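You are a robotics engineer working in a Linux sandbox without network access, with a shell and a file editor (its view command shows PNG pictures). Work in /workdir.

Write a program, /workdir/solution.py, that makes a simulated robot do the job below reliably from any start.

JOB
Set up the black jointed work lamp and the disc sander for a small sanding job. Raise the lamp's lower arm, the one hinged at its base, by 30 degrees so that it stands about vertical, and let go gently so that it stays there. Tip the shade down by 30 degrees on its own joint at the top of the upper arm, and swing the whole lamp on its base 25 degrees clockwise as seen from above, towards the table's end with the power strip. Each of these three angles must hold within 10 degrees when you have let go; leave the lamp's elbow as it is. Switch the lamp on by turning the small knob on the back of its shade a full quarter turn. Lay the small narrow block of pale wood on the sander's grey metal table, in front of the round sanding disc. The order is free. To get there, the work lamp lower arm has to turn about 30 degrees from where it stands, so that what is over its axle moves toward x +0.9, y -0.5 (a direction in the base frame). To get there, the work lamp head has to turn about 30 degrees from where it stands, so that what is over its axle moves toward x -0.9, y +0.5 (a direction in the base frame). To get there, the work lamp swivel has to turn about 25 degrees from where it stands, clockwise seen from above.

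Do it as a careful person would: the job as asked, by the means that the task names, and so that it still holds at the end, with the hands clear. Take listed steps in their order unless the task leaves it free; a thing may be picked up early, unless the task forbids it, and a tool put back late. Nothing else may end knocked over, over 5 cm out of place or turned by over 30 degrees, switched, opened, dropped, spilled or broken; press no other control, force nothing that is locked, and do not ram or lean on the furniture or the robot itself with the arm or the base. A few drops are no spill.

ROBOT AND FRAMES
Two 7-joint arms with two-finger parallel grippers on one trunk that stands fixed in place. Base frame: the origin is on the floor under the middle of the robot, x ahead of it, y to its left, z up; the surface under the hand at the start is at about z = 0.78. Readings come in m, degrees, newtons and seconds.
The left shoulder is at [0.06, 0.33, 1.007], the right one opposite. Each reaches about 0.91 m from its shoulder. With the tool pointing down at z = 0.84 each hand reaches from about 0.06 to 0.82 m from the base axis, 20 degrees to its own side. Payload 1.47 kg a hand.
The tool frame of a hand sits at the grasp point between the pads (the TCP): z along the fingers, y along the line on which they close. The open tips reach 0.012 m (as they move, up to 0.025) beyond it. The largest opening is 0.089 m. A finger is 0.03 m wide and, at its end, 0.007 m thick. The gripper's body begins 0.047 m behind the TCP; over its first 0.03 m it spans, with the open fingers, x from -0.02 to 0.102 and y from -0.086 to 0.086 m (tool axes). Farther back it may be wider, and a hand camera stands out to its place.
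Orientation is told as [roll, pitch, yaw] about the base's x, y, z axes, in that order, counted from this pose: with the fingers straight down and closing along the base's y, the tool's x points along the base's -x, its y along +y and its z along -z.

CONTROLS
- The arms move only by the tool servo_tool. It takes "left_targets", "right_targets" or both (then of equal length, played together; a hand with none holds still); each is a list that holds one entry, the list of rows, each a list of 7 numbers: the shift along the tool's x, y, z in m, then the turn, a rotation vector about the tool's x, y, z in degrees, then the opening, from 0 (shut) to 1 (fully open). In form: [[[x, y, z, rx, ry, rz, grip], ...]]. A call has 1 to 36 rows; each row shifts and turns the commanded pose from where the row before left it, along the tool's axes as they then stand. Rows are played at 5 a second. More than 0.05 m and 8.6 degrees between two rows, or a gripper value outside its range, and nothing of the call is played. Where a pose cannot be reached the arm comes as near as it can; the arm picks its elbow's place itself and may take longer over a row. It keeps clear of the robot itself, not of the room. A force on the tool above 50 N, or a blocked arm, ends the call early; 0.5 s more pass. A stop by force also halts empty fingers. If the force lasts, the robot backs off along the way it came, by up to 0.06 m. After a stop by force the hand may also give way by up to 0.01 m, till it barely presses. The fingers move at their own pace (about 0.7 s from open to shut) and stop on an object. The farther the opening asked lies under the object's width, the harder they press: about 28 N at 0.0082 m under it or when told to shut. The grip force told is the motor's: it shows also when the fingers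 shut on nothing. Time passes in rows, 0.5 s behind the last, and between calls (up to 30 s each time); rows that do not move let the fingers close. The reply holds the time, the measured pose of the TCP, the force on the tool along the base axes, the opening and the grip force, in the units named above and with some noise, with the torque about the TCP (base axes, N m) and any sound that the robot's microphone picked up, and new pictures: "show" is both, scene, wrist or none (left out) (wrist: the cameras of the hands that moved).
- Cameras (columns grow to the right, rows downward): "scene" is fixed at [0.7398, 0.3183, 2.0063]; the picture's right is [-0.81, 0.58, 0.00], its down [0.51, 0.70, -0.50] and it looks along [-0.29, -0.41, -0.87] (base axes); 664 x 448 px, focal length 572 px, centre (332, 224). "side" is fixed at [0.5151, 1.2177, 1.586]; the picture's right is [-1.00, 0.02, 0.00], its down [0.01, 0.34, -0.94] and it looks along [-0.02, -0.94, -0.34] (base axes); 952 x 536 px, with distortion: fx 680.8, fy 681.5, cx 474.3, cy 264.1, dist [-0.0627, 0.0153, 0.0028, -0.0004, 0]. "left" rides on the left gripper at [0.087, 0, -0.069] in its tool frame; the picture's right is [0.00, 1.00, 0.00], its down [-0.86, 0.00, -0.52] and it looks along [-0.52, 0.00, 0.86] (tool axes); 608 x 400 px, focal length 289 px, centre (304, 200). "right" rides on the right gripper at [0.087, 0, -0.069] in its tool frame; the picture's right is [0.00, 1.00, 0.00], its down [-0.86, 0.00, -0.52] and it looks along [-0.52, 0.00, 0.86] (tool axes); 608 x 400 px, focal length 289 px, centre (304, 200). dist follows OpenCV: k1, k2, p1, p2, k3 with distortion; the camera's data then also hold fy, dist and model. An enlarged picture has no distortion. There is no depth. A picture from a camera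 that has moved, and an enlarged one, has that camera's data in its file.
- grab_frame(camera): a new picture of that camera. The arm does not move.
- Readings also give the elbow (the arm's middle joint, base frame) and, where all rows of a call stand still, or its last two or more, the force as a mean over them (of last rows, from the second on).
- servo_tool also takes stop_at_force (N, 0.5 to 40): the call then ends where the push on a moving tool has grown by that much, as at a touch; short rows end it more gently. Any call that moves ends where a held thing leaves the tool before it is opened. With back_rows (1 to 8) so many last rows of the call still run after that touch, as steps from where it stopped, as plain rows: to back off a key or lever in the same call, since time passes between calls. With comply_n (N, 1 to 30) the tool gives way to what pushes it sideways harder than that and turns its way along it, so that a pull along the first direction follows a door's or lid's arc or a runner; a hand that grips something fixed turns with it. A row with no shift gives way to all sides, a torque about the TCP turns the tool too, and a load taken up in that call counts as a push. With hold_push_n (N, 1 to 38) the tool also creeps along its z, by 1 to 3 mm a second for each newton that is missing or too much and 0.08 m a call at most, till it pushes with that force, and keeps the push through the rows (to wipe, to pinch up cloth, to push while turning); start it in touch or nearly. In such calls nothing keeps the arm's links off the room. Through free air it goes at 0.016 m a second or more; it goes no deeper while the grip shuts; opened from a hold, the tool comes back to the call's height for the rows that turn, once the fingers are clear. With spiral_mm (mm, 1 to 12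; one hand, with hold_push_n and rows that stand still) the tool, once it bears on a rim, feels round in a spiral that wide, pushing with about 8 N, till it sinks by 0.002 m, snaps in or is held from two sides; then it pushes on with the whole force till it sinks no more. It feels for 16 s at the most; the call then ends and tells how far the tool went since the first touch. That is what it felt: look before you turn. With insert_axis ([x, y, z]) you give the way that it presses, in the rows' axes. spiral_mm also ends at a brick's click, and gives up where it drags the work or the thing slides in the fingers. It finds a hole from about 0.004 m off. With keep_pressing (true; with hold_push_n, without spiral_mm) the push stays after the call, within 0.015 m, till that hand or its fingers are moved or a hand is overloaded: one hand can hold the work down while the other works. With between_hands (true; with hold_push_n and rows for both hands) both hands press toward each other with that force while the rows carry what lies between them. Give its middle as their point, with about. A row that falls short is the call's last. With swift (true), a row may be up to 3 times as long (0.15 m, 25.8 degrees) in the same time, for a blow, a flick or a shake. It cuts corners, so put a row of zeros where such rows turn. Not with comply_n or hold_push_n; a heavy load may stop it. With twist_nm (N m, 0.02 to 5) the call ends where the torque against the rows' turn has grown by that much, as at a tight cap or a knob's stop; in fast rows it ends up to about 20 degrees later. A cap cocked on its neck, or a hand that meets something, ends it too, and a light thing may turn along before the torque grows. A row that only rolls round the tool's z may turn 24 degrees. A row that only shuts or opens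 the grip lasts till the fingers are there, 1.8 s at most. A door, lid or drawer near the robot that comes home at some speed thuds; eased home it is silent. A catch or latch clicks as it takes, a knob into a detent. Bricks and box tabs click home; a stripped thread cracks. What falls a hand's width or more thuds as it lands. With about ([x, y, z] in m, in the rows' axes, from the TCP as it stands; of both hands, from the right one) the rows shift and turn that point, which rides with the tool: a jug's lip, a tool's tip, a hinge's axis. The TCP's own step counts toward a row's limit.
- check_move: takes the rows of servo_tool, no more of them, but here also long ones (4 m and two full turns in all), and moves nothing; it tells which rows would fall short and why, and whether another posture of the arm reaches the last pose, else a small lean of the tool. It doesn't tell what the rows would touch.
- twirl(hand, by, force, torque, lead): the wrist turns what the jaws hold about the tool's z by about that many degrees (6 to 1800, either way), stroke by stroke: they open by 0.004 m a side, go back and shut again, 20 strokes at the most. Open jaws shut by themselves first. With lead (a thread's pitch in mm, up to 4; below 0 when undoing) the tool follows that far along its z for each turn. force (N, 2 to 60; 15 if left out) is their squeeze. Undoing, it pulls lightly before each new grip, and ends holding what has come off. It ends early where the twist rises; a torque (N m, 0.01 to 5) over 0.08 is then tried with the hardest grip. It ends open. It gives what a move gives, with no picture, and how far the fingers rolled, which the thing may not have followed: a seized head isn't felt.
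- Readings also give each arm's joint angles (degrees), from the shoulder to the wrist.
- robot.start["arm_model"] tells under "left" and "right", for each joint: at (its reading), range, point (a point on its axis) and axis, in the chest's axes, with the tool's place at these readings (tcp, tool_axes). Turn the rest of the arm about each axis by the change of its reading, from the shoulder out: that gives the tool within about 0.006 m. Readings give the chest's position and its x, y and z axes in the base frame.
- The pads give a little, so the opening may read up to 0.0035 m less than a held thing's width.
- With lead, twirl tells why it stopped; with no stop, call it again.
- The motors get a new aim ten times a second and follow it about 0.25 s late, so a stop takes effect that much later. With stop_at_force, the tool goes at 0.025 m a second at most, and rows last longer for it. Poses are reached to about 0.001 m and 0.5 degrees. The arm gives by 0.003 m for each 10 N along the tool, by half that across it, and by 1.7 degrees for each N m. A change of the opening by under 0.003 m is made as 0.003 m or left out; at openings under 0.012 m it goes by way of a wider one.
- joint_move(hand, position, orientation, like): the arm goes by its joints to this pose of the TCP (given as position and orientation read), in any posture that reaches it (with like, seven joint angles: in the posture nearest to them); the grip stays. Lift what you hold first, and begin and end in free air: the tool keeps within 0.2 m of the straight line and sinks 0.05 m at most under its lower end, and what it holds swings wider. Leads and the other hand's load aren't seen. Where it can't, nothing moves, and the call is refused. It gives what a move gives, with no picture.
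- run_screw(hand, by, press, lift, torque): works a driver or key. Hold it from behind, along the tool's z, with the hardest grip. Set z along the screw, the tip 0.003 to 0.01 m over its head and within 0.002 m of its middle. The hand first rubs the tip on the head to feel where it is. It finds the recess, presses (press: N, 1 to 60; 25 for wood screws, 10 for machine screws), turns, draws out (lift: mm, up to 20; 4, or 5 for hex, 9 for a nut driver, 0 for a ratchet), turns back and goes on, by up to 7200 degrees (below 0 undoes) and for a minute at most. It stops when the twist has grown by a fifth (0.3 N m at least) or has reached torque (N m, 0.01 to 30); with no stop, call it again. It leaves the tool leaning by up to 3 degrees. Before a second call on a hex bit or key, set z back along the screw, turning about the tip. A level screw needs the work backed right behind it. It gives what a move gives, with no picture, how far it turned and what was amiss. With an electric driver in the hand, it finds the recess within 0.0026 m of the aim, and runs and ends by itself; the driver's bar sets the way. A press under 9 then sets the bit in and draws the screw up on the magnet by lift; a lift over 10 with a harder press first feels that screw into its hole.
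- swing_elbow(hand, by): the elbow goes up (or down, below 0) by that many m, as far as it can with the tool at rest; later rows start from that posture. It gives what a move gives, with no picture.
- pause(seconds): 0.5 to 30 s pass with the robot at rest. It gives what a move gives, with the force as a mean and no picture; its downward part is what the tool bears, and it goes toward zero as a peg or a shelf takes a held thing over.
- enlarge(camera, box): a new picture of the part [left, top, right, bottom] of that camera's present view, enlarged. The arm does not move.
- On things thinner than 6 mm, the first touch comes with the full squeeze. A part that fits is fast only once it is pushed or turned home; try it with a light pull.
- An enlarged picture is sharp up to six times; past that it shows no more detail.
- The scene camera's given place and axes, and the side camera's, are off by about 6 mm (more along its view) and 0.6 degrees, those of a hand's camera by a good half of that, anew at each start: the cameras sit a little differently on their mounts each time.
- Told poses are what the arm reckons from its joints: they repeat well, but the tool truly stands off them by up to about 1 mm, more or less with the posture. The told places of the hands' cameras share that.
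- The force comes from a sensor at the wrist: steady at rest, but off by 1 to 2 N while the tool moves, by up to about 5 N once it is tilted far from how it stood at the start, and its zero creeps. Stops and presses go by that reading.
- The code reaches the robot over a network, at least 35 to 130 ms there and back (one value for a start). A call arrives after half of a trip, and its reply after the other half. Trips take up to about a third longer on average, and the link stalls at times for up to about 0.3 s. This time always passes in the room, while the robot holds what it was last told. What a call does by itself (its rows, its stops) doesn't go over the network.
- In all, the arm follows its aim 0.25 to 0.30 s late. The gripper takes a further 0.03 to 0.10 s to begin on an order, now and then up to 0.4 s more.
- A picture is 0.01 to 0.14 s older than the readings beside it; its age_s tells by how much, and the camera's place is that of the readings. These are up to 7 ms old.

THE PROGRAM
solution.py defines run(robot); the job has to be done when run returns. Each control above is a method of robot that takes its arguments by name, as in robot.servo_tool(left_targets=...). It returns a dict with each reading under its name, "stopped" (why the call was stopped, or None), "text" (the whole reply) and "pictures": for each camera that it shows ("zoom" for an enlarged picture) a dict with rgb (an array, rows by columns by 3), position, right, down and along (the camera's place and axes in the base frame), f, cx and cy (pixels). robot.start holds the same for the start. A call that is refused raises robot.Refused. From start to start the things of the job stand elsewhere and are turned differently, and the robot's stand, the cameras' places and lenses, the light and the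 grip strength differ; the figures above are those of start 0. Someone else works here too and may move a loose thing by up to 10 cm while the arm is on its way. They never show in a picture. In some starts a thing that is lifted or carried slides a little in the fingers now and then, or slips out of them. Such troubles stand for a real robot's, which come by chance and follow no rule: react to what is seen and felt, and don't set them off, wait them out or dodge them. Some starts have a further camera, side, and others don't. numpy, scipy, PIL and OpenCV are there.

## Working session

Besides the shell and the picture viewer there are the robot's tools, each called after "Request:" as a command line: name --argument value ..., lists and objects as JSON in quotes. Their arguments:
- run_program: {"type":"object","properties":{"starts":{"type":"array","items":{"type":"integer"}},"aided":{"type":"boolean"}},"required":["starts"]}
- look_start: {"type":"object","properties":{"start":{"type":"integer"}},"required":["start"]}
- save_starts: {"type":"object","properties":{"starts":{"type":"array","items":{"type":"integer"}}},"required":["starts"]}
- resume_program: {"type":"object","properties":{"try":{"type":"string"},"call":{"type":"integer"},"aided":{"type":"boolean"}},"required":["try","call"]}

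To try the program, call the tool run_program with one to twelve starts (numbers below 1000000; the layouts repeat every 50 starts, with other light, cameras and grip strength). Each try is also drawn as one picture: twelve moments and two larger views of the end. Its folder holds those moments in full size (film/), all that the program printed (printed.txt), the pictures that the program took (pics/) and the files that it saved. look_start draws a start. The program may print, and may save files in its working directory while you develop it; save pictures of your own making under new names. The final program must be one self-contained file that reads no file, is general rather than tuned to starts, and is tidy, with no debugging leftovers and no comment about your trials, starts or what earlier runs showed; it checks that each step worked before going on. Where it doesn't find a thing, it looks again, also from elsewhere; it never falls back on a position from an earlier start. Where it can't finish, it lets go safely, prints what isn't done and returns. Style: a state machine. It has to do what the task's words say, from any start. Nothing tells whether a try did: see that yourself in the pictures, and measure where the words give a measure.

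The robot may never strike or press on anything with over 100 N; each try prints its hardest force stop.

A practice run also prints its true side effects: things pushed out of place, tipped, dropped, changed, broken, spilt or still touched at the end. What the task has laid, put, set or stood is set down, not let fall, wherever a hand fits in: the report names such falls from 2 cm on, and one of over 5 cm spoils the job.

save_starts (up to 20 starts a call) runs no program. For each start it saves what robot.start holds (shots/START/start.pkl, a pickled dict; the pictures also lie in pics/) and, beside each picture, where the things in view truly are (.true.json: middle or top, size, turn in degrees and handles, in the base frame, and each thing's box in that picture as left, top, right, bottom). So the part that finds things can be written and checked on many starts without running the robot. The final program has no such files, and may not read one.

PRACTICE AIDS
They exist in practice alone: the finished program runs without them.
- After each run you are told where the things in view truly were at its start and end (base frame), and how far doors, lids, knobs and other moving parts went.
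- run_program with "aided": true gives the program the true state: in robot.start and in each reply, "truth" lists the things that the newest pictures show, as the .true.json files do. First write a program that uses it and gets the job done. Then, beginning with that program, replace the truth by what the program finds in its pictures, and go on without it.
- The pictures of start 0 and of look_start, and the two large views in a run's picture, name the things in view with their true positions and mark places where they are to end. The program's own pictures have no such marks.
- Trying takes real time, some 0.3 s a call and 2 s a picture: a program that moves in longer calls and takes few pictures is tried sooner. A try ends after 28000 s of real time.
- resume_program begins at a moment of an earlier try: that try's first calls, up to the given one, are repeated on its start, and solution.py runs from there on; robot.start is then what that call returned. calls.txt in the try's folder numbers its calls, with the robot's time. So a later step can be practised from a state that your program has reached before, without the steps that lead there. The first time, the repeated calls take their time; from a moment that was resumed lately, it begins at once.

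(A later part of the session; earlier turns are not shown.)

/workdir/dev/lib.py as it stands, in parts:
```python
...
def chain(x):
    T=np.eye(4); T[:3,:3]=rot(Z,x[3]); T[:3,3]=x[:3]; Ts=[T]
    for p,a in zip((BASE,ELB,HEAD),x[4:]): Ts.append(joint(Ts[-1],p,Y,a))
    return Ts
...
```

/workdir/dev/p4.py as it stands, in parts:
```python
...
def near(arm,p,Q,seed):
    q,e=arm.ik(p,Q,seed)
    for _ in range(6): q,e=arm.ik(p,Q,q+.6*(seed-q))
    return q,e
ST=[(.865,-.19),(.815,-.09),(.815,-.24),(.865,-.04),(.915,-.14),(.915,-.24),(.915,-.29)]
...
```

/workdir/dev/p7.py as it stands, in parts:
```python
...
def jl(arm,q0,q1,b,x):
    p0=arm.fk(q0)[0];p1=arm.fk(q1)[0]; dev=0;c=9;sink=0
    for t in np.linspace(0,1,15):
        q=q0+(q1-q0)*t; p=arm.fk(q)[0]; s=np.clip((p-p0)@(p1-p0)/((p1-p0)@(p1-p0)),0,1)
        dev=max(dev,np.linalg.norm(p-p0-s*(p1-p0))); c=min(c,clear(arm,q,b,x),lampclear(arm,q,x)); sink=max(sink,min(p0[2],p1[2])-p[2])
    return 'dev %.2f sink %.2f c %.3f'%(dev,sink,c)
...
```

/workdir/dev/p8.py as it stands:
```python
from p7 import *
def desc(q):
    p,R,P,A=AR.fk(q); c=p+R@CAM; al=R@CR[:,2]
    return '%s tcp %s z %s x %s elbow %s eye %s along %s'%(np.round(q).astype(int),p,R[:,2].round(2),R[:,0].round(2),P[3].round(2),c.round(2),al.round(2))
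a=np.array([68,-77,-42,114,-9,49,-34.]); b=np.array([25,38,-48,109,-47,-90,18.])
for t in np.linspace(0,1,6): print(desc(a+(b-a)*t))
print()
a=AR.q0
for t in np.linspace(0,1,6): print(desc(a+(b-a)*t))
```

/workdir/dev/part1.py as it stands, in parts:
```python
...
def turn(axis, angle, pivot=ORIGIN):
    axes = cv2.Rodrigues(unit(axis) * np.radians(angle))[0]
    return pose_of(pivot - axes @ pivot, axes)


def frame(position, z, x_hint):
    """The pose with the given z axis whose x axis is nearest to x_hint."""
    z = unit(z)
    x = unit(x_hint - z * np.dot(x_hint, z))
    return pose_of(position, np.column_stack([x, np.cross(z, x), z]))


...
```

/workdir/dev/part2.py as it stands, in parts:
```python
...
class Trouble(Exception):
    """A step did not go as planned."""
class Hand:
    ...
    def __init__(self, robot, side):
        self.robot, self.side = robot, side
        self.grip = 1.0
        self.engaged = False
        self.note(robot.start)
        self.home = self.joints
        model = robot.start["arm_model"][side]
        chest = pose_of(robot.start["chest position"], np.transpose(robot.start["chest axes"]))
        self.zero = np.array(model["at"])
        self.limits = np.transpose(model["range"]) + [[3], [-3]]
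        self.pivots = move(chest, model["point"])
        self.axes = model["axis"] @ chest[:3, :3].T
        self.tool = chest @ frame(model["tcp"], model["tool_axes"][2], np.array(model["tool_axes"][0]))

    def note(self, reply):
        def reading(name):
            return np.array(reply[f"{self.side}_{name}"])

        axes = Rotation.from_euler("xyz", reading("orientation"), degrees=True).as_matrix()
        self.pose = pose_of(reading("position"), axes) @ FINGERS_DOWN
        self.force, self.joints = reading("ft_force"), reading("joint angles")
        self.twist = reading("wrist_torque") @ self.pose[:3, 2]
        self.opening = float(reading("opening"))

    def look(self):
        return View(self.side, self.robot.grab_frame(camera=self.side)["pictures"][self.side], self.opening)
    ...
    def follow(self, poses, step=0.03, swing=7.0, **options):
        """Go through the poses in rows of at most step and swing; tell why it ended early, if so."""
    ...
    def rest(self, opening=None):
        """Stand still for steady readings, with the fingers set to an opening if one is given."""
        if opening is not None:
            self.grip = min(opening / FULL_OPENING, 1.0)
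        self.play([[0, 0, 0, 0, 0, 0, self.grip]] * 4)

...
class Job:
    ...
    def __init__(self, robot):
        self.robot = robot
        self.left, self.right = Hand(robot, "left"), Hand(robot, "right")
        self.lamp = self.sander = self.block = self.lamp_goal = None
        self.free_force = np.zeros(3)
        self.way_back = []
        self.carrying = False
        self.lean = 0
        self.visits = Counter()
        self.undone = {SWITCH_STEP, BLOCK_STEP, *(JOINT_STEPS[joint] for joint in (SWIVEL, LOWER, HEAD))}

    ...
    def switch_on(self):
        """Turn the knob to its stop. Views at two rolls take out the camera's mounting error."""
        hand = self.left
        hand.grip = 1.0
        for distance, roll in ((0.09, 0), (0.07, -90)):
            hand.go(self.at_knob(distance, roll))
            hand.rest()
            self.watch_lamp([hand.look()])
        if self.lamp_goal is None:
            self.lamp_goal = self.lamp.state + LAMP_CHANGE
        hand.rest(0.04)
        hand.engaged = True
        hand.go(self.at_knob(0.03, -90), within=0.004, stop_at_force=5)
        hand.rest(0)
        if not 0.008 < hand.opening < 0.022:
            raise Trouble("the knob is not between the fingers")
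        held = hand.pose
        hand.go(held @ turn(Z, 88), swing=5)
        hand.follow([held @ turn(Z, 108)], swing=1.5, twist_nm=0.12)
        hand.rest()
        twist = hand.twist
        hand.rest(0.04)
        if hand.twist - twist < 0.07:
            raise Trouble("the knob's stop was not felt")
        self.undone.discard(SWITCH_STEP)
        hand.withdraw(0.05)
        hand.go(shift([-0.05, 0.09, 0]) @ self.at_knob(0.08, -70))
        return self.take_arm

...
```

```bash
cd /workdir; ls runs/008_start0; head -36 runs/008_start0/log.txt | cut -c1-250
```

```text
calls.txt
film
film.png
log.txt
pics
printed.txt
solution.py
== survey
  lamp [  0.866  -0.186   0.779 148.437  -0.009  -0.292   0.361] 0.91 sander [ 0.43   0.146  0.875 -0.08 ] 0.97
== switch_on
   . se l t 8.7 [0.476 0.189 1.34 ] F [0.4, -0.1, 0.1] T [0.0, 0.02, -0.04] o 0.0888 [ 118  -54  -54   73  -16   94 -132]  
   . se l t 10.1 [0.475 0.189 1.34 ] F [0.6, 0.2, -0.1] T [-0.04, 0.04, -0.08] o 0.0888 [ 118  -54  -54   74  -16   93 -131]  
  lamp [ 0.863 -0.189  0.78  21.971  0.007 -0.196  0.122] sup 0.88 knob [0.469 0.115 1.284] TRUE [22.0, 0.0, 0.0, 0.0, 0.0] [0.47, 0.114, 1.284]
   . se l t 13.6 [0.471 0.171 1.328] F [-0.2, 0.3, -0.1] T [-0.06, -0.02, 0.0] o 0.0888 [102 -38 -64  80   8  88 -56]  
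   . se l t 15.1 [0.471 0.171 1.328] F [0.4, 0.2, 0.1] T [-0.02, 0.03, -0.04] o 0.0888 [102 -38 -64  80   8  88 -56]  
  lamp [ 0.866 -0.189  0.781 22.047  0.183 -0.136  0.004] sup 0.83 knob [0.47  0.115 1.284] TRUE [22.0, 0.0, 0.0, 0.0, 0.0] [0.47, 0.114, 1.284]
   . se l t 17.1 [0.471 0.171 1.327] F [0.3, 0.2, 0.0] T [-0.03, 0.03, -0.04] o 0.04 [102 -38 -64  80   8  88 -56]  
   . se l t 19.4 [0.471 0.139 1.303] F [0.5, 0.3, 0.1] T [-0.03, 0.03, -0.06] o 0.04 [101 -38 -62  87   9  81 -57]  
   . se l t 21.3 [0.471 0.139 1.303] F [0.8, 0.1, 0.1] T [0.0, 0.05, -0.07] o 0.016 [100 -38 -62  87   9  81 -57]  
   . se l t 25.6 [0.47  0.139 1.303] F [-2.5, 3.3, 0.1] T [0.16, 0.05, -0.09] o 0.016 [ 116  -56  -55   87  -16   83 -128]  {'heard': 'click'}
   . se l t 26.8 [0.47  0.139 1.303] F [0.8, -0.3, 0.0] T [-0.17, -0.01, -0.04] o 0.016 [ 116  -56  -54   87  -16   83 -130] stopped in row 3 (left hand): the torque grew by the amount asked; the commanded pose is now the measured one 
   . se l t 28.3 [0.47  0.139 1.302] F [-0.6, 1.6, 0.1] T [-0.19, 0.04, -0.08] o 0.016 [ 116  -56  -54   87  -16   83 -130]  
   . se l t 29.9 [0.47  0.139 1.302] F [0.4, 0.3, 0.1] T [-0.02, 0.03, -0.05] o 0.0396 [ 116  -56  -54   87  -16   83 -130]  
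switch_on: the knob's stop was not felt
   . se l t 31.4 [0.47  0.139 1.302] F [0.4, 0.3, 0.1] T [-0.03, 0.03, -0.05] o 0.0396 [ 116  -56  -54   87  -16   83 -130]  
   . se l t 32.8 [0.473 0.194 1.346] F [0.7, -0.1, 0.3] T [0.03, 0.05, -0.09] o 0.0396 [ 118  -53  -54   72  -14   95 -132]  
== switch_on
   . se l t 34.2 [0.473 0.186 1.34 ] F [0.5, 0.3, 0.2] T [-0.02, 0.03, -0.05] o 0.0888 [ 117  -54  -54   74  -15   93 -132]  
   . se l t 35.7 [0.473 0.186 1.34 ] F [0.4, 0.3, 0.3] T [-0.01, 0.03, -0.05] o 0.0888 [ 117  -54  -54   74  -15   93 -132]  
  lamp [ 0.866 -0.19   0.781 22.053  0.229 -0.162  0.048] sup 0.87 knob [0.47  0.115 1.284] TRUE [22.0, 0.0, 0.0, 0.1, 89.4] [0.47, 0.115, 1.283]
   . se l t 39.1 [0.473 0.17  1.327] F [0.5, 0.2, 0.0] T [-0.02, 0.04, -0.07] o 0.0888 [102 -38 -64  80   9  88 -57]  
   . se l t 40.6 [0.473 0.17  1.327] F [0.6, 0.3, 0.1] T [-0.01, 0.05, -0.07] o 0.0888 [102 -38 -64  80   9  88 -57]  
  lamp [ 0.866 -0.19   0.781 22.     0.263 -0.139  0.07 ] sup 0.83 knob [0.47  0.115 1.284] TRUE [22.0, 0.0, 0.0, 0.1, 89.4] [0.47, 0.115, 1.283]
   . se l t 42.6 [0.473 0.17  1.327] F [0.6, 0.4, 0.2] T [-0.01, 0.05, -0.07] o 0.0404 [102 -38 -64  80   9  88 -57]  
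   . se l t 44.9 [0.471 0.138 1.302] F [0.4, 0.2, 0.2] T [0.0, 0.03, -0.06] o 0.0404 [100 -37 -62  88  10  81 -58]  
   . se l t 46.7 [0.471 0.139 1.302] F [0.3, 0.1, 0.1] T [-0.04, 0.09, -0.17] o 0.0123 [ 99 -37 -62  88  10  81 -58]  
   . se l t 51.0 [0.47  0.139 1.301] F [-4.7, 4.4, -0.1] T [0.11, 0.17, -0.08] o 0.016 [ 114  -55  -55   87  -14   82 -129]  
   . se l t 52.3 [0.47  0.139 1.301] F [0.4, 0.4, 0.0] T [0.07, -0.03, 0.0] o 0.016 [ 115  -55  -55   87  -15   82 -132] stopped in row 4 (left hand): the torque grew by the amount asked; the commanded pose is now the measured one 
   . se l t 53.8 [0.47  0.139 1.301] F [-0.4, 0.8, 0.0] T [-0.09, 0.09, -0.14] o 0.016 [ 115  -56  -55   87  -15   82 -132]  
   . se l t 55.5 [0.47  0.139 1.3  ] F [0.4, 0.3, 0.0] T [-0.03, 0.03, -0.05] o 0.0396 [ 115  -56  -55   87  -15   82 -132]  
switch_on: the knob's stop was not felt
   . se l t 56.9 [0.47  0.139 1.3  ] F [0.4, 0.3, -0.1] T [-0.04, 0.03, -0.05] o 0.0396 [ 115  -56  -55   87  -15   82 -132]  
   . se l t 58.4 [0.474 0.193 1.344] F [0.5, 0.0, 0.0] T [-0.01, 0.04, -0.07] o 0.0396 [ 117  -52  -55   72  -13   94 -134]  
```

```bash
cd /workdir/dev; python3 - <<'E'
s=open('part2.py').read()
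s=s.replace('''        self.twist = reading("wrist_torque") @ self.pose[:3, 2]
        self.opening = float(reading("opening"))
''','''        self.opening = float(reading("opening"))
        self.clicked |= "click" in str(reply.get("heard"))
''')
s=s.replace('''        self.engaged = False
        self.note(robot.start)''','''        self.engaged = self.clicked = False
        self.note(robot.start)''')
s=s.replace('''        hand.follow([held @ turn(Z, 108)], swing=1.5, twist_nm=0.12)
        hand.rest()
        twist = hand.twist
        hand.rest(0.04)
        if hand.twist - twist < 0.07:
            raise Trouble("the knob's stop was not felt")
''','''        if hand.follow([held @ turn(Z, 104)], swing=1.5, twist_nm=0.12):
            self.knob_stops += 1
        hand.rest(0.04)
        if self.knob_stops + hand.clicked < 2 and not (hand.clicked and self.visits[self.switch_on] > 1):
            raise Trouble("the knob's click or stop is still missing")
''')
s=s.replace("        self.lean = 0\n","        self.lean = self.knob_stops = 0\n")
open('part2.py','w').write(s)
E
cat > mk.sh <<'E'
cd /workdir/dev; cat part1.py part2.py dbg.py > ../solution.py; cd ..; python3 -c "import solution"
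E
sh mk.sh
```

```text
(no output)
```

Request:
run_program --starts '[0]' --aided true

```text
start 0: the program ran to its end; ended at 46 s after 31 calls; force stops 0; side effects: none; picture: runs/009_start0/film.png
truly, at the start (base frame, m): work lamp lower arm middle [0.778, -0.126, 0.997], turned to 0.0 degrees (shut -35.0, open 10.0); work lamp head middle [0.471, 0.056, 1.24], turned to 0.0 degrees (shut -40.0, open 40.0); work lamp swivel middle [0.865, -0.19, 0.824], turned to 22.0 degrees (shut -46.0, open 40.0); work lamp switch middle [0.47, 0.122, 1.29], turned to 0.0 degrees (shut 0.0, open 90.0); wood scrap middle [0.512, -0.256, 0.793], turned 86.0 degrees; disc sander table middle [0.434, 0.148, 0.859], turned to 0.0 degrees (shut 0.0, open 22.0); disc sander disc middle [0.503, 0.16, 0.913], turned to 0.0 degrees (shut 0.0, open 360.0); work lamp upper arm middle [0.616, -0.033, 1.224], turned to 0.0 degrees (shut -40.0, open 15.0); power strip switch middle [0.415, 0.528, 0.838], turned to 36.0 degrees (shut 0.0, open 36.0)
truly, at the end (base frame, m): work lamp lower arm middle [0.778, -0.126, 0.997], turned to 0.0 degrees (shut -35.0, open 10.0); work lamp head middle [0.471, 0.057, 1.24], turned to 0.0 degrees (shut -40.0, open 40.0); work lamp swivel middle [0.865, -0.19, 0.824], turned to 21.9 degrees (shut -46.0, open 40.0); work lamp switch middle [0.471, 0.123, 1.29], turned to 89.5 degrees (shut 0.0, open 90.0); wood scrap middle [0.512, -0.256, 0.793], turned 86.0 degrees; disc sander table middle [0.434, 0.148, 0.859], turned to 0.0 degrees (shut 0.0, open 22.0); work lamp upper arm middle [0.617, -0.032, 1.224], turned to 0.0 degrees (shut -40.0, open 15.0); disc sander disc middle [0.503, 0.16, 0.913], turned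 to 0.0 degrees (shut 0.0, open 360.0)
truly, parts that move: work lamp lower arm turns from -35 (shut) to 10 (open) degrees: 0 at the start, 0 to 0 on the way, 0 at the end; work lamp head turns from -40 (shut) to 40 (open) degrees: 0 at the start, 0 to 0 on the way, 0 at the end; work lamp swivel turns from -46 (shut) to 40 (open) degrees: 22 at the start, 21.9 to 22 on the way, 21.9 at the end; work lamp switch turns from 0 (shut) to 90 (open) degrees: 0 at the start, 0 to 89.5 on the way, 89.5 at the end; disc sander table turns from 0 (shut) to 22 (open) degrees: 0 at the start, 0 to 0 on the way, 0 at the end; disc sander disc turns from 0 (shut) to 360 (open) degrees: 0 at the start, 0 to 0 on the way, 0 at the end; work lamp upper arm turns from -40 (shut) to 15 (open) degrees: 0 at the start, 0 to 0 on the way, 0 at the end; power strip switch turns from 0 (shut) to 36 (open) degrees: 36 at the start, 36 to 36 on the way, 36 at the end
take_arm: the right arm took another posture
check_lamp: the right arm took another posture
check_lamp: the right arm took another posture
check_lamp: the right arm took another posture
check_lamp: the right arm took another posture
check_lamp: the right arm took another posture
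Not done: lay the block on the sander's table; raise the lower arm by 30 degrees; swing the lamp by 25 degrees; tip the shade by 30 degrees
```

```bash
cd /workdir; tail -n +11 runs/009_start0/log.txt | cut -c1-220; grep -n joint_move runs/009_start0/calls.txt | cut -c1-400
```

```text
   . se l t 18.1 [0.471 0.139 1.303] F [0.4, 0.3, 0.2] T [-0.01, 0.03, -0.04] o 0.04 [100 -38 -62  87   8  81 -57]  
   . se l t 20.0 [0.471 0.139 1.303] F [-0.6, 0.4, 0.2] T [-0.03, 0.04, -0.14] o 0.016 [101 -38 -62  87   8  82 -57]  
   . se l t 24.3 [0.471 0.139 1.303] F [-3.0, 3.3, 0.1] T [-0.12, 0.0, -0.02] o 0.016 [ 116  -56  -55   87  -16   83 -128]  {'heard': 'click'}
   . se l t 25.6 [0.471 0.139 1.303] F [0.6, 0.4, 0.1] T [0.17, 0.0, -0.07] o 0.016 [ 116  -56  -55   87  -16   83 -130] stopped in row 3 (left hand): the torque grew by the amount asked; the commanded pose is now the me
   . se l t 27.2 [0.471 0.139 1.303] F [0.4, 0.4, 0.0] T [-0.03, 0.03, -0.06] o 0.0396 [ 116  -56  -55   87  -16   83 -130]  
   . se l t 28.5 [0.472 0.178 1.334] F [0.4, 0.3, 0.0] T [-0.04, 0.03, -0.06] o 0.0396 [ 117  -54  -54   76  -15   91 -132]  
   . se l t 31.4 [0.423 0.267 1.335] F [0.3, 0.2, -0.3] T [-0.06, 0.0, -0.04] o 0.0396 [ 90 -48 -54  82   4  97 -75]  
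== take_arm
   . jo r t 32.9 [ 0.38  -0.317  1.264] F [0.2, 0.4, -0.1] T [-0.05, -0.02, -0.01] o 0.0888 [  65  -53  -34  104  -17   94 -111]  
   . jo r t 34.3 [ 0.417 -0.337  1.327] F [-0.5, 0.2, 0.3] T [-0.07, -0.04, -0.07] o 0.0888 [ 53 -56 -38 109   3  70 -84]  
   . jo r t 36.2 [ 0.439 -0.402  1.389] F [0.2, 0.6, 0.2] T [-0.08, -0.01, -0.04] o 0.0888 [ 22 -40 -42 110  56  70 -76]  
take_arm: the right arm took another posture
== check_lamp
   . jo r t 37.2 [ 0.412 -0.412  1.384] F [0.0, 0.8, 0.6] T [-0.12, 0.03, -0.06] o 0.0888 [ 20 -43 -40 110  46  71 -70]  
   . jo r t 38.2 [ 0.426 -0.454  1.388] F [0.2, 0.5, -0.4] T [-0.03, -0.07, -0.05] o 0.0888 [ 21 -44 -43 110  50  66 -74]  
check_lamp: the right arm took another posture
== check_lamp
   . jo r t 39.2 [ 0.417 -0.414  1.383] F [-0.3, 0.7, 0.3] T [-0.09, -0.03, -0.11] o 0.0888 [ 21 -43 -40 110  48  70 -71]  
   . jo r t 40.2 [ 0.44  -0.402  1.389] F [0.4, 0.4, 0.2] T [-0.07, -0.02, -0.01] o 0.0888 [ 22 -40 -42 110  56  70 -76]  
check_lamp: the right arm took another posture
== check_lamp
   . jo r t 41.3 [ 0.412 -0.411  1.383] F [0.2, 0.8, 0.0] T [-0.06, -0.03, -0.06] o 0.0888 [ 20 -44 -39 110  47  71 -71]  
   . jo r t 42.4 [ 0.426 -0.454  1.389] F [0.3, 0.5, 0.5] T [-0.09, 0.0, -0.04] o 0.0888 [ 20 -43 -43 110  50  66 -73]  
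check_lamp: the right arm took another posture
== check_lamp
   . jo r t 43.3 [ 0.416 -0.415  1.384] F [0.0, 0.6, 0.3] T [-0.07, -0.01, -0.07] o 0.0888 [ 21 -43 -40 110  48  71 -71]  
   . jo r t 44.3 [ 0.44  -0.402  1.389] F [0.7, 0.6, 0.1] T [-0.06, -0.02, 0.02] o 0.0888 [ 22 -40 -42 110  56  70 -76]  
check_lamp: the right arm took another posture
== check_lamp
   . jo r t 45.3 [ 0.412 -0.412  1.383] F [0.4, 0.5, 0.5] T [-0.12, 0.02, -0.03] o 0.0888 [ 20 -43 -39 110  46  71 -70]  
   . jo r t 46.3 [ 0.425 -0.454  1.389] F [0.4, 0.7, 0.5] T [-0.1, 0.02, -0.06] o 0.0888 [ 20 -44 -43 111  50  66 -73]  
check_lamp: the right arm took another posture
Not done: lay the block on the sander's table; raise the lower arm by 30 degrees; swing the lamp by 25 degrees; tip the shade by 30 degrees
19:19 32.9 s joint_move
20:20 34.3 s joint_move
21:21 36.2 s joint_move
22:22 37.2 s joint_move
23:23 38.2 s joint_move
24:24 39.2 s joint_move
25:25 40.2 s joint_move
26:26 41.3 s joint_move
27:27 42.4 s joint_move
28:28 43.3 s joint_move
29:29 44.3 s joint_move
30:30 45.3 s joint_move
31:31 46.3 s joint_move
```

```bash
cd /workdir/dev; cat > p10.py <<'E'
from p7 import *
from p8 import desc
print()
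for eye,az,seed in (([.40,-.35,1.50],25,[0,-30,-20,100,-55,-35,40]),([.42,-.33,1.50],22,[5,-25,-25,100,-45,-30,30]),([.42,-.33,1.52],20,[0,-20,-10,95,-50,-30,40])):
    Q=frame(rot(Z,az)@X,Z); V,e=near(AR,eye-Q@CAM,Q,np.array(seed,float)); V=V.round(); print(desc(V))
    for b in ST:
        out=[jl(AR,AR.q0,V,b,[*b,.78,148.6,0,0,0])]
        for x,dl in (([*b,.78,148.6,0,0,0],-15),([*b,.78,123.6,-30,0,30],0)):
            G=frame(rot(d,dl)@-Y,d)@rot(Y,-3)
            P,Q=on(chain(x)[1],g,G)
            q2,e2=near(AR,P+Q@[.07,0,-.19],Q@rot(Y,-15),np.array([25,52,-40,98,-35,-82,14.]))
            out.append('%s e%d %s'%(q2.round().astype(int),e2*1000,jl(AR,V,q2,b,x)))
        print('  ',b,' | '.join(out))
E
python3 p10.py | tail -24
```

```text
[  -7  -24  -20  103 -106  -52  103] tcp [ 0.463 -0.325  1.41 ] z [ 0.91  0.42 -0.  ] x [ 0.01 -0.01  1.  ] elbow [-0.02 -0.34  1.29] eye [ 0.4  -0.35  1.5 ] along [ 0.77  0.36 -0.52]
   (0.865, -0.19) dev 0.17 sink 0.00 c 0.194 | [ 39  27 -58 132 -51 -80   7] e0 dev 0.04 sink 0.00 c 0.117 | [ 22  31 -52  92 -75 -63  73] e0 dev 0.04 sink 0.00 c 0.108
   (0.815, -0.09) dev 0.17 sink 0.00 c 0.267 | [ 57  11 -53 148 -36 -66 -10] e0 dev 0.05 sink 0.00 c 0.117 | [ 39  13 -48 113 -73 -45  61] e0 dev 0.04 sink 0.00 c 0.108
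   (0.815, -0.24) dev 0.17 sink 0.00 c 0.132 | [ 38  24 -65 140 -59 -86   4] e0 dev 0.03 sink 0.00 c 0.116 | [ 23  26 -58 102 -77 -70  67] e0 dev 0.03 sink 0.00 c 0.108
   (0.865, -0.04) dev 0.17 sink 0.00 c 0.325 | [ 57  22 -49 135 -31 -63  -3] e0 dev 0.06 sink 0.00 c 0.117 | [ 36  23 -42  99 -72 -42  70] e0 dev 0.05 sink 0.00 c 0.108
   (0.915, -0.14) dev 0.17 sink 0.00 c 0.257 | [ 40  32 -51 122 -45 -73  10] e0 dev 0.04 sink 0.00 c 0.117 | [ 20  39 -47  77 -75 -58  82] e0 dev 0.06 sink 0.00 c 0.108
   (0.915, -0.24) dev 0.17 sink 0.00 c 0.172 | [ 27  37 -54 116 -53 -84  16] e0 dev 0.04 sink 0.00 c 0.115 | [  7  46 -49  66 -73 -69  86] e0 dev 0.07 sink 0.00 c 0.108
   (0.915, -0.29) dev 0.17 sink 0.00 c 0.134 | [ 19  41 -55 111 -55 -89  19] e0 dev 0.04 sink 0.00 c 0.098 | [ -2  51 -49  55 -72 -73  90] e0 dev 0.08 sink 0.00 c 0.108
[ 53 -55 -35 127 -46  11  16] tcp [ 0.483 -0.303  1.417] z [0.93 0.37 0.01] x [-0.02  0.01  1.  ] elbow [-0.05 -0.52  1.21] eye [ 0.42 -0.33  1.5 ] along [ 0.8   0.31 -0.51]
   (0.865, -0.19) dev 0.08 sink 0.00 c 0.164 | [ 39  27 -58 132 -51 -80   7] e0 dev 0.08 sink 0.00 c 0.075 | [ 22  31 -52  92 -75 -63  73] e0 dev 0.10 sink 0.00 c 0.087
   (0.815, -0.09) dev 0.08 sink 0.00 c 0.248 | [ 57  11 -53 148 -36 -66 -10] e0 dev 0.07 sink 0.00 c 0.108 | [ 39  13 -48 113 -73 -45  61] e0 dev 0.06 sink 0.00 c 0.104
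   (0.815, -0.24) dev 0.08 sink 0.00 c 0.112 | [ 38  24 -65 140 -59 -86   4] e0 dev 0.09 sink 0.00 c 0.065 | [ 23  26 -58 102 -77 -70  67] e0 dev 0.08 sink 0.00 c 0.063
   (0.865, -0.04) dev 0.08 sink 0.00 c 0.299 | [ 57  22 -49 135 -31 -63  -3] e0 dev 0.07 sink 0.00 c 0.116 | [ 36  23 -42  99 -72 -42  70] e0 dev 0.08 sink 0.00 c 0.108
   (0.915, -0.14) dev 0.08 sink 0.00 c 0.221 | [ 40  32 -51 122 -45 -73  10] e0 dev 0.08 sink 0.00 c 0.090 | [ 20  39 -47  77 -75 -58  82] e0 dev 0.12 sink 0.00 c 0.099
   (0.915, -0.24) dev 0.08 sink 0.00 c 0.140 | [ 27  37 -54 116 -53 -84  16] e0 dev 0.09 sink 0.00 c 0.058 | [  7  46 -49  66 -73 -69  86] e0 dev 0.14 sink 0.00 c 0.074
   (0.915, -0.29) dev 0.08 sink 0.00 c 0.106 | [ 19  41 -55 111 -55 -89  19] e0 dev 0.10 sink 0.00 c 0.044 | [ -2  51 -49  55 -72 -73  90] e0 dev 0.17 sink 0.00 c 0.060
[ -13  -22  -11   97 -109  -46  111] tcp [ 0.487 -0.309  1.432] z [ 0.94  0.34 -0.  ] x [ 0. -0.  1.] elbow [-0.   -0.33  1.3 ] eye [ 0.42 -0.33  1.52] along [ 0.8   0.29 -0.52]
   (0.865, -0.19) dev 0.17 sink 0.00 c 0.194 | [ 39  27 -58 132 -51 -80   7] e0 dev 0.03 sink 0.00 c 0.117 | [ 22  31 -52  92 -75 -63  73] e0 dev 0.04 sink 0.00 c 0.108
   (0.815, -0.09) dev 0.17 sink 0.00 c 0.267 | [ 57  11 -53 148 -36 -66 -10] e0 dev 0.05 sink 0.00 c 0.117 | [ 39  13 -48 113 -73 -45  61] e0 dev 0.04 sink 0.00 c 0.108
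   (0.815, -0.24) dev 0.17 sink 0.00 c 0.132 | [ 38  24 -65 140 -59 -86   4] e0 dev 0.04 sink 0.00 c 0.111 | [ 23  26 -58 102 -77 -70  67] e0 dev 0.03 sink 0.00 c 0.108
   (0.865, -0.04) dev 0.17 sink 0.00 c 0.325 | [ 57  22 -49 135 -31 -63  -3] e0 dev 0.05 sink 0.00 c 0.117 | [ 36  23 -42  99 -72 -42  70] e0 dev 0.05 sink 0.00 c 0.108
   (0.915, -0.14) dev 0.17 sink 0.00 c 0.259 | [ 40  32 -51 122 -45 -73  10] e0 dev 0.04 sink 0.00 c 0.117 | [ 20  39 -47  77 -75 -58  82] e0 dev 0.06 sink 0.00 c 0.108
   (0.915, -0.24) dev 0.17 sink 0.00 c 0.175 | [ 27  37 -54 116 -53 -84  16] e0 dev 0.03 sink 0.00 c 0.110 | [  7  46 -49  66 -73 -69  86] e0 dev 0.07 sink 0.00 c 0.108
   (0.915, -0.29) dev 0.17 sink 0.00 c 0.137 | [ 19  41 -55 111 -55 -89  19] e0 dev 0.03 sink 0.00 c 0.092 | [ -2  51 -49  55 -72 -73  90] e0 dev 0.08 sink 0.00 c 0.108
```

```bash
cd /workdir; ls; ls dev runs; cat dev/mk.sh; cat dev/part1.py
```

```text
dev
pics
runs
shots
solution.py
start0
dev:
a.jpg
common.py
crop.py
dbg.py
e1.py
e2.py
e3.py
e4.py
e5.py
fit0.py
kin.py
lib.py
m_left0.jpg
m_left1.jpg
m_right0.jpg
m_right1.jpg
m_scene0.jpg
m_scene1.jpg
mk.sh
mont.py
o1
o2
ov.py
p1.py
p10.py
p2.py
p3.py
p4.py
p5.py
p6.py
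p7.py
p8.py
p9.py
part1.py
part2.py
plan.py
shape.json
shape.py
t1.py
t2.py
t3.py
t4.py
v1.py
v2.py

runs:
002_start0
003_start0
004_start0
004_start1
005_start0
006_start0
007_start0
008_start0
009_start0
cd /workdir/dev; cat part1.py part2.py dbg.py > ../solution.py; cd ..; python3 -c "import solution"
"""Set up the work lamp and lay the wood block on the disc sander's table.

Lamp, sander and block are found by fitting their outlines to the pictures. The left hand turns
the knob and tips the shade; the right hand steers the lamp by its lower arm and carries the
block. Lengths are in metres, angles in degrees, poses are 4 x 4 matrices in the base frame.
"""
from collections import Counter, namedtuple
from copy import deepcopy
from itertools import product

import cv2
import numpy as np
from scipy.spatial.transform import Rotation

X, Y, Z = np.eye(3)
ORIGIN = np.zeros(3)
BENCH_HEIGHT = 0.78


# ------------------------------------------------------------------------------------ geometry

def unit(vector):
    return np.asarray(vector, float) / np.linalg.norm(vector)


def pose_of(position, axes):
    pose = np.eye(4)
    pose[:3, :3], pose[:3, 3] = axes, position
    return pose


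def shift(offset):
    return pose_of(offset, np.eye(3))


def turn(axis, angle, pivot=ORIGIN):
    axes = cv2.Rodrigues(unit(axis) * np.radians(angle))[0]
    return pose_of(pivot - axes @ pivot, axes)


def frame(position, z, x_hint):
    """The pose with the given z axis whose x axis is nearest to x_hint."""
    z = unit(z)
    x = unit(x_hint - z * np.dot(x_hint, z))
    return pose_of(position, np.column_stack([x, np.cross(z, x), z]))


def move(pose, points):
    return np.asarray(points) @ pose[:3, :3].T + pose[:3, 3]


def offset_between(start, end):
    """Shift and rotation vector that lead from one pose to another, in the first one's axes."""
    relative = np.linalg.inv(start) @ end
    return relative[:3, 3], Rotation.from_matrix(relative[:3, :3]).as_rotvec(degrees=True)


def azimuth(vector):
    return np.degrees(np.arctan2(vector[1], vector[0]))


def wrap(angle):
    return (angle + 180) % 360 - 180


def lathe(origin, axis, profile, count=32):
    """Points on a body of revolution; profile lists (distance along the axis, radius)."""
    pose = frame(origin, axis, X if abs(unit(axis)[0]) < 0.9 else Y)
    angles = np.linspace(0, 2 * np.pi, count, endpoint=False)
    return move(pose, [(r * np.cos(a), r * np.sin(a), h) for h, r in profile for a in angles])


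# -------------------------------------------------------------------------------------- shapes

# A part is a convex "solid", an edge "line", or a dark "rod" of some radius, on one of the bodies.
Part = namedtuple("Part", "body kind points radius", defaults=[0.0])


class Shape:
    """A thing's parts, how its bodies hang together and what its outline looks like.

    A thing's state is x, y, z, yaw and then its joint angles. `contrast` rates a step in
    (brightness, warmth, greenness) from the inner to the outer side of the outline.
    """

    def __init__(self, parts, contrast, hinges=()):
        self.parts, self.contrast, self.hinges = parts, contrast, hinges
        ends = np.cumsum([len(part.points) for part in parts])
        self.indices = np.split(np.arange(ends[-1]), ends[:-1])

    def bodies(self, state):
        poses = [shift(state[:3]) @ turn(Z, state[3])]
        for pivot, angle in zip(self.hinges, state[4:]):
            poses.append(poses[-1] @ turn(Y, angle, pivot))
        return poses

    def points(self, state):
        poses = self.bodies(state)
        return np.vstack([move(poses[part.body], part.points) for part in self.parts])


def purple_contrast(step):
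    return np.hypot(0.7 * step[..., 0].clip(0), 2.5 * step[..., 2].clip(0))


def dark_contrast(step):
    return np.hypot(np.where(step[..., 0] > 0, 1.0, 0.6) * step[..., 0], 1.5 * step[..., 1])


def warm_contrast(step):
    return np.maximum(-1.5 * step[..., 1], 0)


# The lamp's own frame: origin under its post, x along its arms, hinges about y.
SWIVEL, LOWER, ELBOW, HEAD = 3, 4, 5, 6
LOWER_ARM, SHADE = 1, 3
FOOT_PIVOT = np.array([0, 0, 0.05])
ELBOW_PIVOT = np.array([0.1637, -0.0149, 0.306])
HEAD_PIVOT = np.array([0.3608, 0, 0.515])
KNOB_FOOT = np.array([0.4956, -0.0537, 0.504])
KNOB_AXIS = unit([0.379, -0.685, 0.622])
DOME_CENTRE = KNOB_FOOT - 0.151 * KNOB_AXIS
DOME_RADIUS = 0.1


def lamp_shape():
    parts = [Part(0, "solid", lathe(ORIGIN, Z, [(0.024, 0.0163), (0.05, 0.0163)], 12))]
    for body, start, end in ((1, FOOT_PIVOT, ELBOW_PIVOT), (2, ELBOW_PIVOT, HEAD_PIVOT)):
        apart = 0.012 * unit(np.cross(Y, end - start))
        parts += [Part(body, "rod", [start + side, end + side], 0.0035) for side in (apart, -apart)]
        parts.append(Part(body, "solid", lathe(end, Y, [(-0.011, 0.0165), (0.0115, 0.0165)], 16)))
    dome = [(h, 0.098 * np.sqrt(1 - (h / 0.101) ** 2))
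            for h in (0, 0.015, 0.03, 0.045, 0.06, 0.072, 0.082, 0.09)]
    parts += [
        Part(SHADE, "solid", lathe(DOME_CENTRE, KNOB_AXIS, dome, 40)),
        Part(SHADE, "solid", lathe(KNOB_FOOT, -KNOB_AXIS, [(0, 0.008), (0.009, 0.03), (0.054, 0.0333)])),
        Part(SHADE, "solid", lathe(KNOB_FOOT, KNOB_AXIS, [(0, 0.0065), (0.016, 0.0065)], 12)),
        Part(SHADE, "rod", [HEAD_PIVOT, KNOB_FOOT - 0.0325 * KNOB_AXIS], 0.0065)]
    return Shape(parts, dark_contrast, hinges=(FOOT_PIVOT, ELBOW_PIVOT, HEAD_PIVOT))


def sander_shape():
    """The table's two panels and the disc; origin in the middle of its top, x to the disc."""
    front, back, side = -0.0544, 0.054, 0.0965
    slot_front, slot_back = -0.0156, -0.001
    panels = [[(slot_front, side), (slot_front, -side), (front, -side), (front, side), (slot_front, side)],
              [(back, -side), (slot_back, -side), (slot_back, side), (back, side)]]
    disc = [(0.063, 0.012 + 0.085 * np.cos(angle), 0.04 + 0.085 * np.sin(angle))
            for angle in np.linspace(-0.2, np.pi + 0.2, 25)]
    lines = [[(x, y, 0) for x, y in panel] for panel in panels] + [disc]
    return Shape([Part(0, "line", line) for line in lines], purple_contrast)


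BLOCK_WIDTH, BLOCK_HEIGHT = 0.0274, 0.025


def block_shape():
    """A prism with slanted ends; origin in the middle of its underside, x along it."""
    corners = [(side * x, side * BLOCK_WIDTH / 2, z)
               for side in (-1, 1) for x in (0.0362, -0.0257) for z in (0, BLOCK_HEIGHT)]
    return Shape([Part(0, "solid", corners)], warm_contrast)


LAMP, SANDER, BLOCK = lamp_shape(), sander_shape(), block_shape()


# -------------------------------------------------------------------------------------- vision

CAMERAS = ("scene", "side", "left", "right")
MOUNT_SPREAD = np.concatenate([[0.005] * 3 + [0.5] * 3] * 2 + [[0.0025] * 3 + [0.3] * 3] * 2)
HAND_CAMERA = frame([0.087, 0, -0.069], [-0.517, 0, 0.856], Y)

# Marks along an outline: each lies `share` of the way between two of the shape's points.
Marks = namedtuple("Marks", "first second share normal radius pixel depth")


class View:
    """An undistorted picture with its camera, whose mounting error can be corrected."""

    def __init__(self, camera, picture, opening=None):
        self.camera = CAMERAS.index(camera)
        self.focal = picture["f"]
        self.centre = np.array([picture["cx"], picture["cy"]]) - 0.5
        rgb = picture["rgb"]
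        if picture.get("dist") is not None:
            lens, plain = (np.array([[self.focal, 0, self.centre[0]], [0, fy, self.centre[1]], [0, 0, 1]])
                           for fy in (picture["fy"], self.focal))
            rgb = cv2.undistort(rgb, lens, np.array(picture["dist"], float), None, plain)
        self.colour = cv2.GaussianBlur(rgb.astype(np.float32), (0, 0), 0.6) + 12
        red, green, blue = cv2.split(self.colour)
        self.features = np.log(np.dstack([self.colour.mean(2), red / blue, green / np.sqrt(red * blue)]))
        self.free = np.zeros(rgb.shape[:2], np.uint8)
        self.free[3:-3, 3:-3] = 1
        if opening is not None:
            self._hide_fingers(opening)
        self.told = frame(picture["position"], picture["along"], np.array(picture["right"]))
        self.pose = self.told

    def _hide_fingers(self, opening):
        self.pose = HAND_CAMERA
        inner, tip = opening / 2 - 0.003, 0.028 - 1.6 * opening ** 2
        sections = ((tip, inner + 0.014), (-0.04, inner + 0.05))
        for side in (-1, 1):
            corners = [(x, side * y, z) for z, outer in sections
                       for x in (-0.019, 0.019) for y in (inner, outer)]
            pixels = self.project(np.array(corners))[0].astype(np.int32)
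            cv2.fillConvexPoly(self.free, cv2.convexHull(pixels), 0)

    def correct(self, mounts):
        error = mounts[6 * self.camera:][:6]
        self.pose = self.told @ pose_of(error[:3], cv2.Rodrigues(np.radians(error[3:]))[0])

    def project(self, points):
        local = (points - self.pose[:3, 3]) @ self.pose[:3, :3]
        depth = np.maximum(local[..., 2], 0.02)
        return self.centre + self.focal * local[..., :2] / depth[..., None], depth

    def cell(self, pixels):
        """Row and column of each pixel; those outside the picture land on its unused border."""
        cells = np.clip(np.rint(pixels), 0, np.array(self.free.shape[::-1]) - 1).astype(int)
        return cells[..., 1], cells[..., 0]

    def sample(self, pixels):
        return cv2.remap(self.features, pixels.astype(np.float32), None, cv2.INTER_LINEAR,
                         borderMode=cv2.BORDER_REPLICATE)

    def edge_maps(self, contrast, directions=16):
        """For each direction, how much better than usual there an edge facing that way is near."""
        slope_x, slope_y = (cv2.Sobel(self.features, -1, *order) / 3 for order in ((1, 0), (0, 1)))
        maps = []
        for angle in np.arange(directions) * 2 * np.pi / directions:
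            across = slope_x * np.cos(angle) + slope_y * np.sin(angle)
            along = slope_y * np.cos(angle) - slope_x * np.sin(angle)
            strength = contrast(across) ** 2
            edges = (strength / (strength + 4 * (along ** 2).sum(2) + 0.2 ** 2)) ** 2 * self.free
            near = cv2.GaussianBlur(cv2.dilate(edges.astype(np.float32), np.ones((3, 3))), (0, 0), 1.5)
            maps.append((near - cv2.blur(near, (41, 41))) * self.free)
        return np.array(maps)


def between(points, marks):
    return points[marks.first] * (1 - marks.share) + points[marks.second] * marks.share


def outline(shape, points, view, gap=5.0):
    """Marks every few pixels along the outline that the shape shows in a view."""
    pixels, depth = view.project(points)
    columns, hulls = [], []
    for number, (part, path) in enumerate(zip(shape.parts, shape.indices)):
        if part.kind == "solid":
            hull = cv2.convexHull(pixels[path].astype(np.float32), returnPoints=False)[:, 0]
            path = path[np.r_[hull, hull[0]]]
        sides = np.diff(pixels[path], axis=0)
        lengths = np.linalg.norm(sides, axis=1) + 1e-9
        normals = sides[:, ::-1] * [1, -1] / lengths[:, None]
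        if part.kind == "solid":
            hulls.append((number, normals, (pixels[path[:-1]] * normals).sum(1)))
        run = np.r_[0, np.cumsum(lengths)]
        count = int(np.clip(run[-1] / gap, 2, 70))
        stations = (np.arange(count) + 0.5) * run[-1] / count
        side = np.searchsorted(run, stations) - 1
        first, second, share = path[side], path[side + 1], (stations - run[side]) / lengths[side]
        share = share * depth[first] / (share * depth[first] + (1 - share) * depth[second])
        columns.append((first, second, share[:, None], normals[side],
                        np.full(count, part.radius), np.full(count, number)))
    *fields, owner = map(np.concatenate, zip(*columns))
    marks = Marks(*fields, None, None)
    marks = Marks(*fields, *view.project(between(points, marks)))
    shown = (view.free[view.cell(marks.pixel)] > 0) & (marks.depth > 0.04)
    for number, normals, bounds in hulls:
        shown &= (owner == number) | ((marks.pixel @ normals.T - bounds).max(1) > 1.5)
    return Marks(*(field[shown] for field in marks))


def match(shape, marks, view, reach):
    """For each mark, how many pixels off along its normal the real edge lies, and how surely."""
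    spread = np.maximum(reach * view.focal / marks.depth, 1.0)[:, None]
    offsets = spread * np.linspace(-2.5, 2.5, 41)
    normal = marks.normal[:, None]
    tangent = 1.5 * normal[..., ::-1] * [1, -1]

    def features_at(extra):
        pixels = marks.pixel[:, None] + normal * (offsets + extra[:, None])[..., None]
        return (view.sample(pixels - tangent) + view.sample(pixels + tangent)) / 2

    width = marks.radius * view.focal / marks.depth
    rod = width > 0
    inner, outer = np.where(rod, np.maximum(width - 1, 0), -1), np.where(rod, width + 1.2, 1)
    step = features_at(outer) - features_at(inner)
    ridge = np.minimum(step, features_at(-outer) - features_at(-inner))[..., 0].clip(0)
    response = np.where(rod[:, None], ridge, shape.contrast(step))
    middle = response[:, 1:-1]
    peaks = np.pad(middle * ((middle >= response[:, :-2]) & (middle > response[:, 2:])), ((0, 0), (1, 1)))
    weights = (peaks ** 2 / (peaks ** 2 + 0.15 ** 2)) ** 2 * (1 + peaks)
    weights *= np.exp(-0.5 * (offsets / spread) ** 2)
    total = weights.sum(1) + 1e-9
    return (weights * offsets).sum(1) / total, weights.max(1) / (total + 0.3)


class Track:
    """A Kalman estimate of one thing's state together with the cameras' mounting errors."""

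    def __init__(self, shape, state, spread, cameras_from=None):
        self.shape, self.size = shape, len(state)
        self.vector = np.r_[state, np.zeros_like(MOUNT_SPREAD)]
        self.covariance = np.diag(np.r_[spread, MOUNT_SPREAD] ** 2)
        if cameras_from is not None:
            known = len(MOUNT_SPREAD)
            self.vector[-known:] = cameras_from.mounts
            self.covariance[-known:, -known:] = cameras_from.covariance[-known:, -known:]
        self.support = 0.0

    @property
    def state(self):
        return self.vector[:self.size].copy()

    @property
    def mounts(self):
        return self.vector[self.size:]

    def body(self, number=0):
        return self.shape.bodies(self.state)[number]

    def expect(self, state, spread):
        """The thing has been moved to about this state."""
        self.vector[:self.size] = state
        self.covariance[:self.size, :self.size] += np.diag(np.square(spread))

    def observe(self, views, reach=0.006):
        """Fit the outline to the views; support becomes the share of it that lies on edges."""
        prior, prior_information = self.vector.copy(), np.linalg.inv(self.covariance)
        for scale in np.geomspace(reach, 0.001, 12):
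            information = prior_information.copy()
            gradient = prior_information @ (prior - self.vector)
            sureness = [[0.0]]
            for view in views:
                view.correct(self.mounts)
                marks = outline(self.shape, self.shape.points(self.state), view)
                if len(marks.first) < 8:
                    continue
                offsets, sure = match(self.shape, marks, view, scale)
                slopes = self._slopes(marks, view)
                noise = np.maximum(0.7, 0.0007 * view.focal / marks.depth)
                weights = sure / noise ** 2 * min(1.0, 60 / len(sure))
                information += slopes.T @ (slopes * weights[:, None])
                gradient += slopes.T @ (weights * offsets)
                sureness.append(np.minimum(sure / 0.5, 1))
            self.vector = self.vector + np.linalg.solve(information, gradient)
        self.covariance = np.linalg.inv(information)
        self.support = np.concatenate(sureness).mean()

    def _slopes(self, marks, view):
        """How each mark moves along its normal with each entry of the estimate."""
        slopes = np.zeros((len(marks.first), len(self.vector)))
        for entry in np.r_[:self.size, self.size + 6 * view.camera + np.arange(6)]:
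            nudged = self.vector.copy()
            nudged[entry] += 1e-5
            view.correct(nudged[self.size:])
            pixels = view.project(between(self.shape.points(nudged[:self.size]), marks))[0]
            slopes[:, entry] = ((pixels - marks.pixel) * marks.normal).sum(1) / 1e-5
        view.correct(self.mounts)
        return slopes


def candidates(shape, views, centre, extent, yaws, step, count=5):
    """The best distinct states within `extent` (x, y) of the state `centre`, at these yaws."""
    maps = [view.edge_maps(shape.contrast) for view in views]
    cells = (np.arange(20) - 9.5) * step
    shifts = np.array(list(product(cells, cells, [0])))
    tiles = [20 * step * (np.arange(n) - (n - 1) / 2) for n in np.ceil(np.divide(extent, 10 * step))]
    states, scores = [], []
    for dx, dy, yaw in product(*tiles, yaws):
        state = np.r_[centre[:3] + np.array([dx, dy, 0]), yaw, centre[4:]]
        points, score = shape.points(state), np.zeros(len(shifts))
        for view, edges in zip(views, maps):
            marks = outline(shape, points, view)
            facing = np.rint(azimuth(marks.normal.T) / 360 * len(edges)).astype(int) % len(edges)
            rows, columns = view.cell(view.project(between(points, marks) + shifts[:, None])[0])
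            score += edges[facing, rows, columns].sum(1) / (len(facing) + 10)
        states.append(np.r_[state[:3] + shifts[score.argmax()], state[3:]])
        scores.append(score.max())
    best = []
    for number in np.argsort(scores)[::-1]:
        state = states[number]
        if len(best) < count and all(np.linalg.norm(state[:2] - other[:2]) > 4 * step for other in best):
            best.append(state)
    return best


def best_fit(tracks, views, reach, least_support):
    """The track that fits the views best, or None if even that one fits badly."""
    for track in tracks:
        track.observe(views, reach)
    best = max(tracks, key=lambda track: track.support)
    return best if best.support >= least_support else None
```

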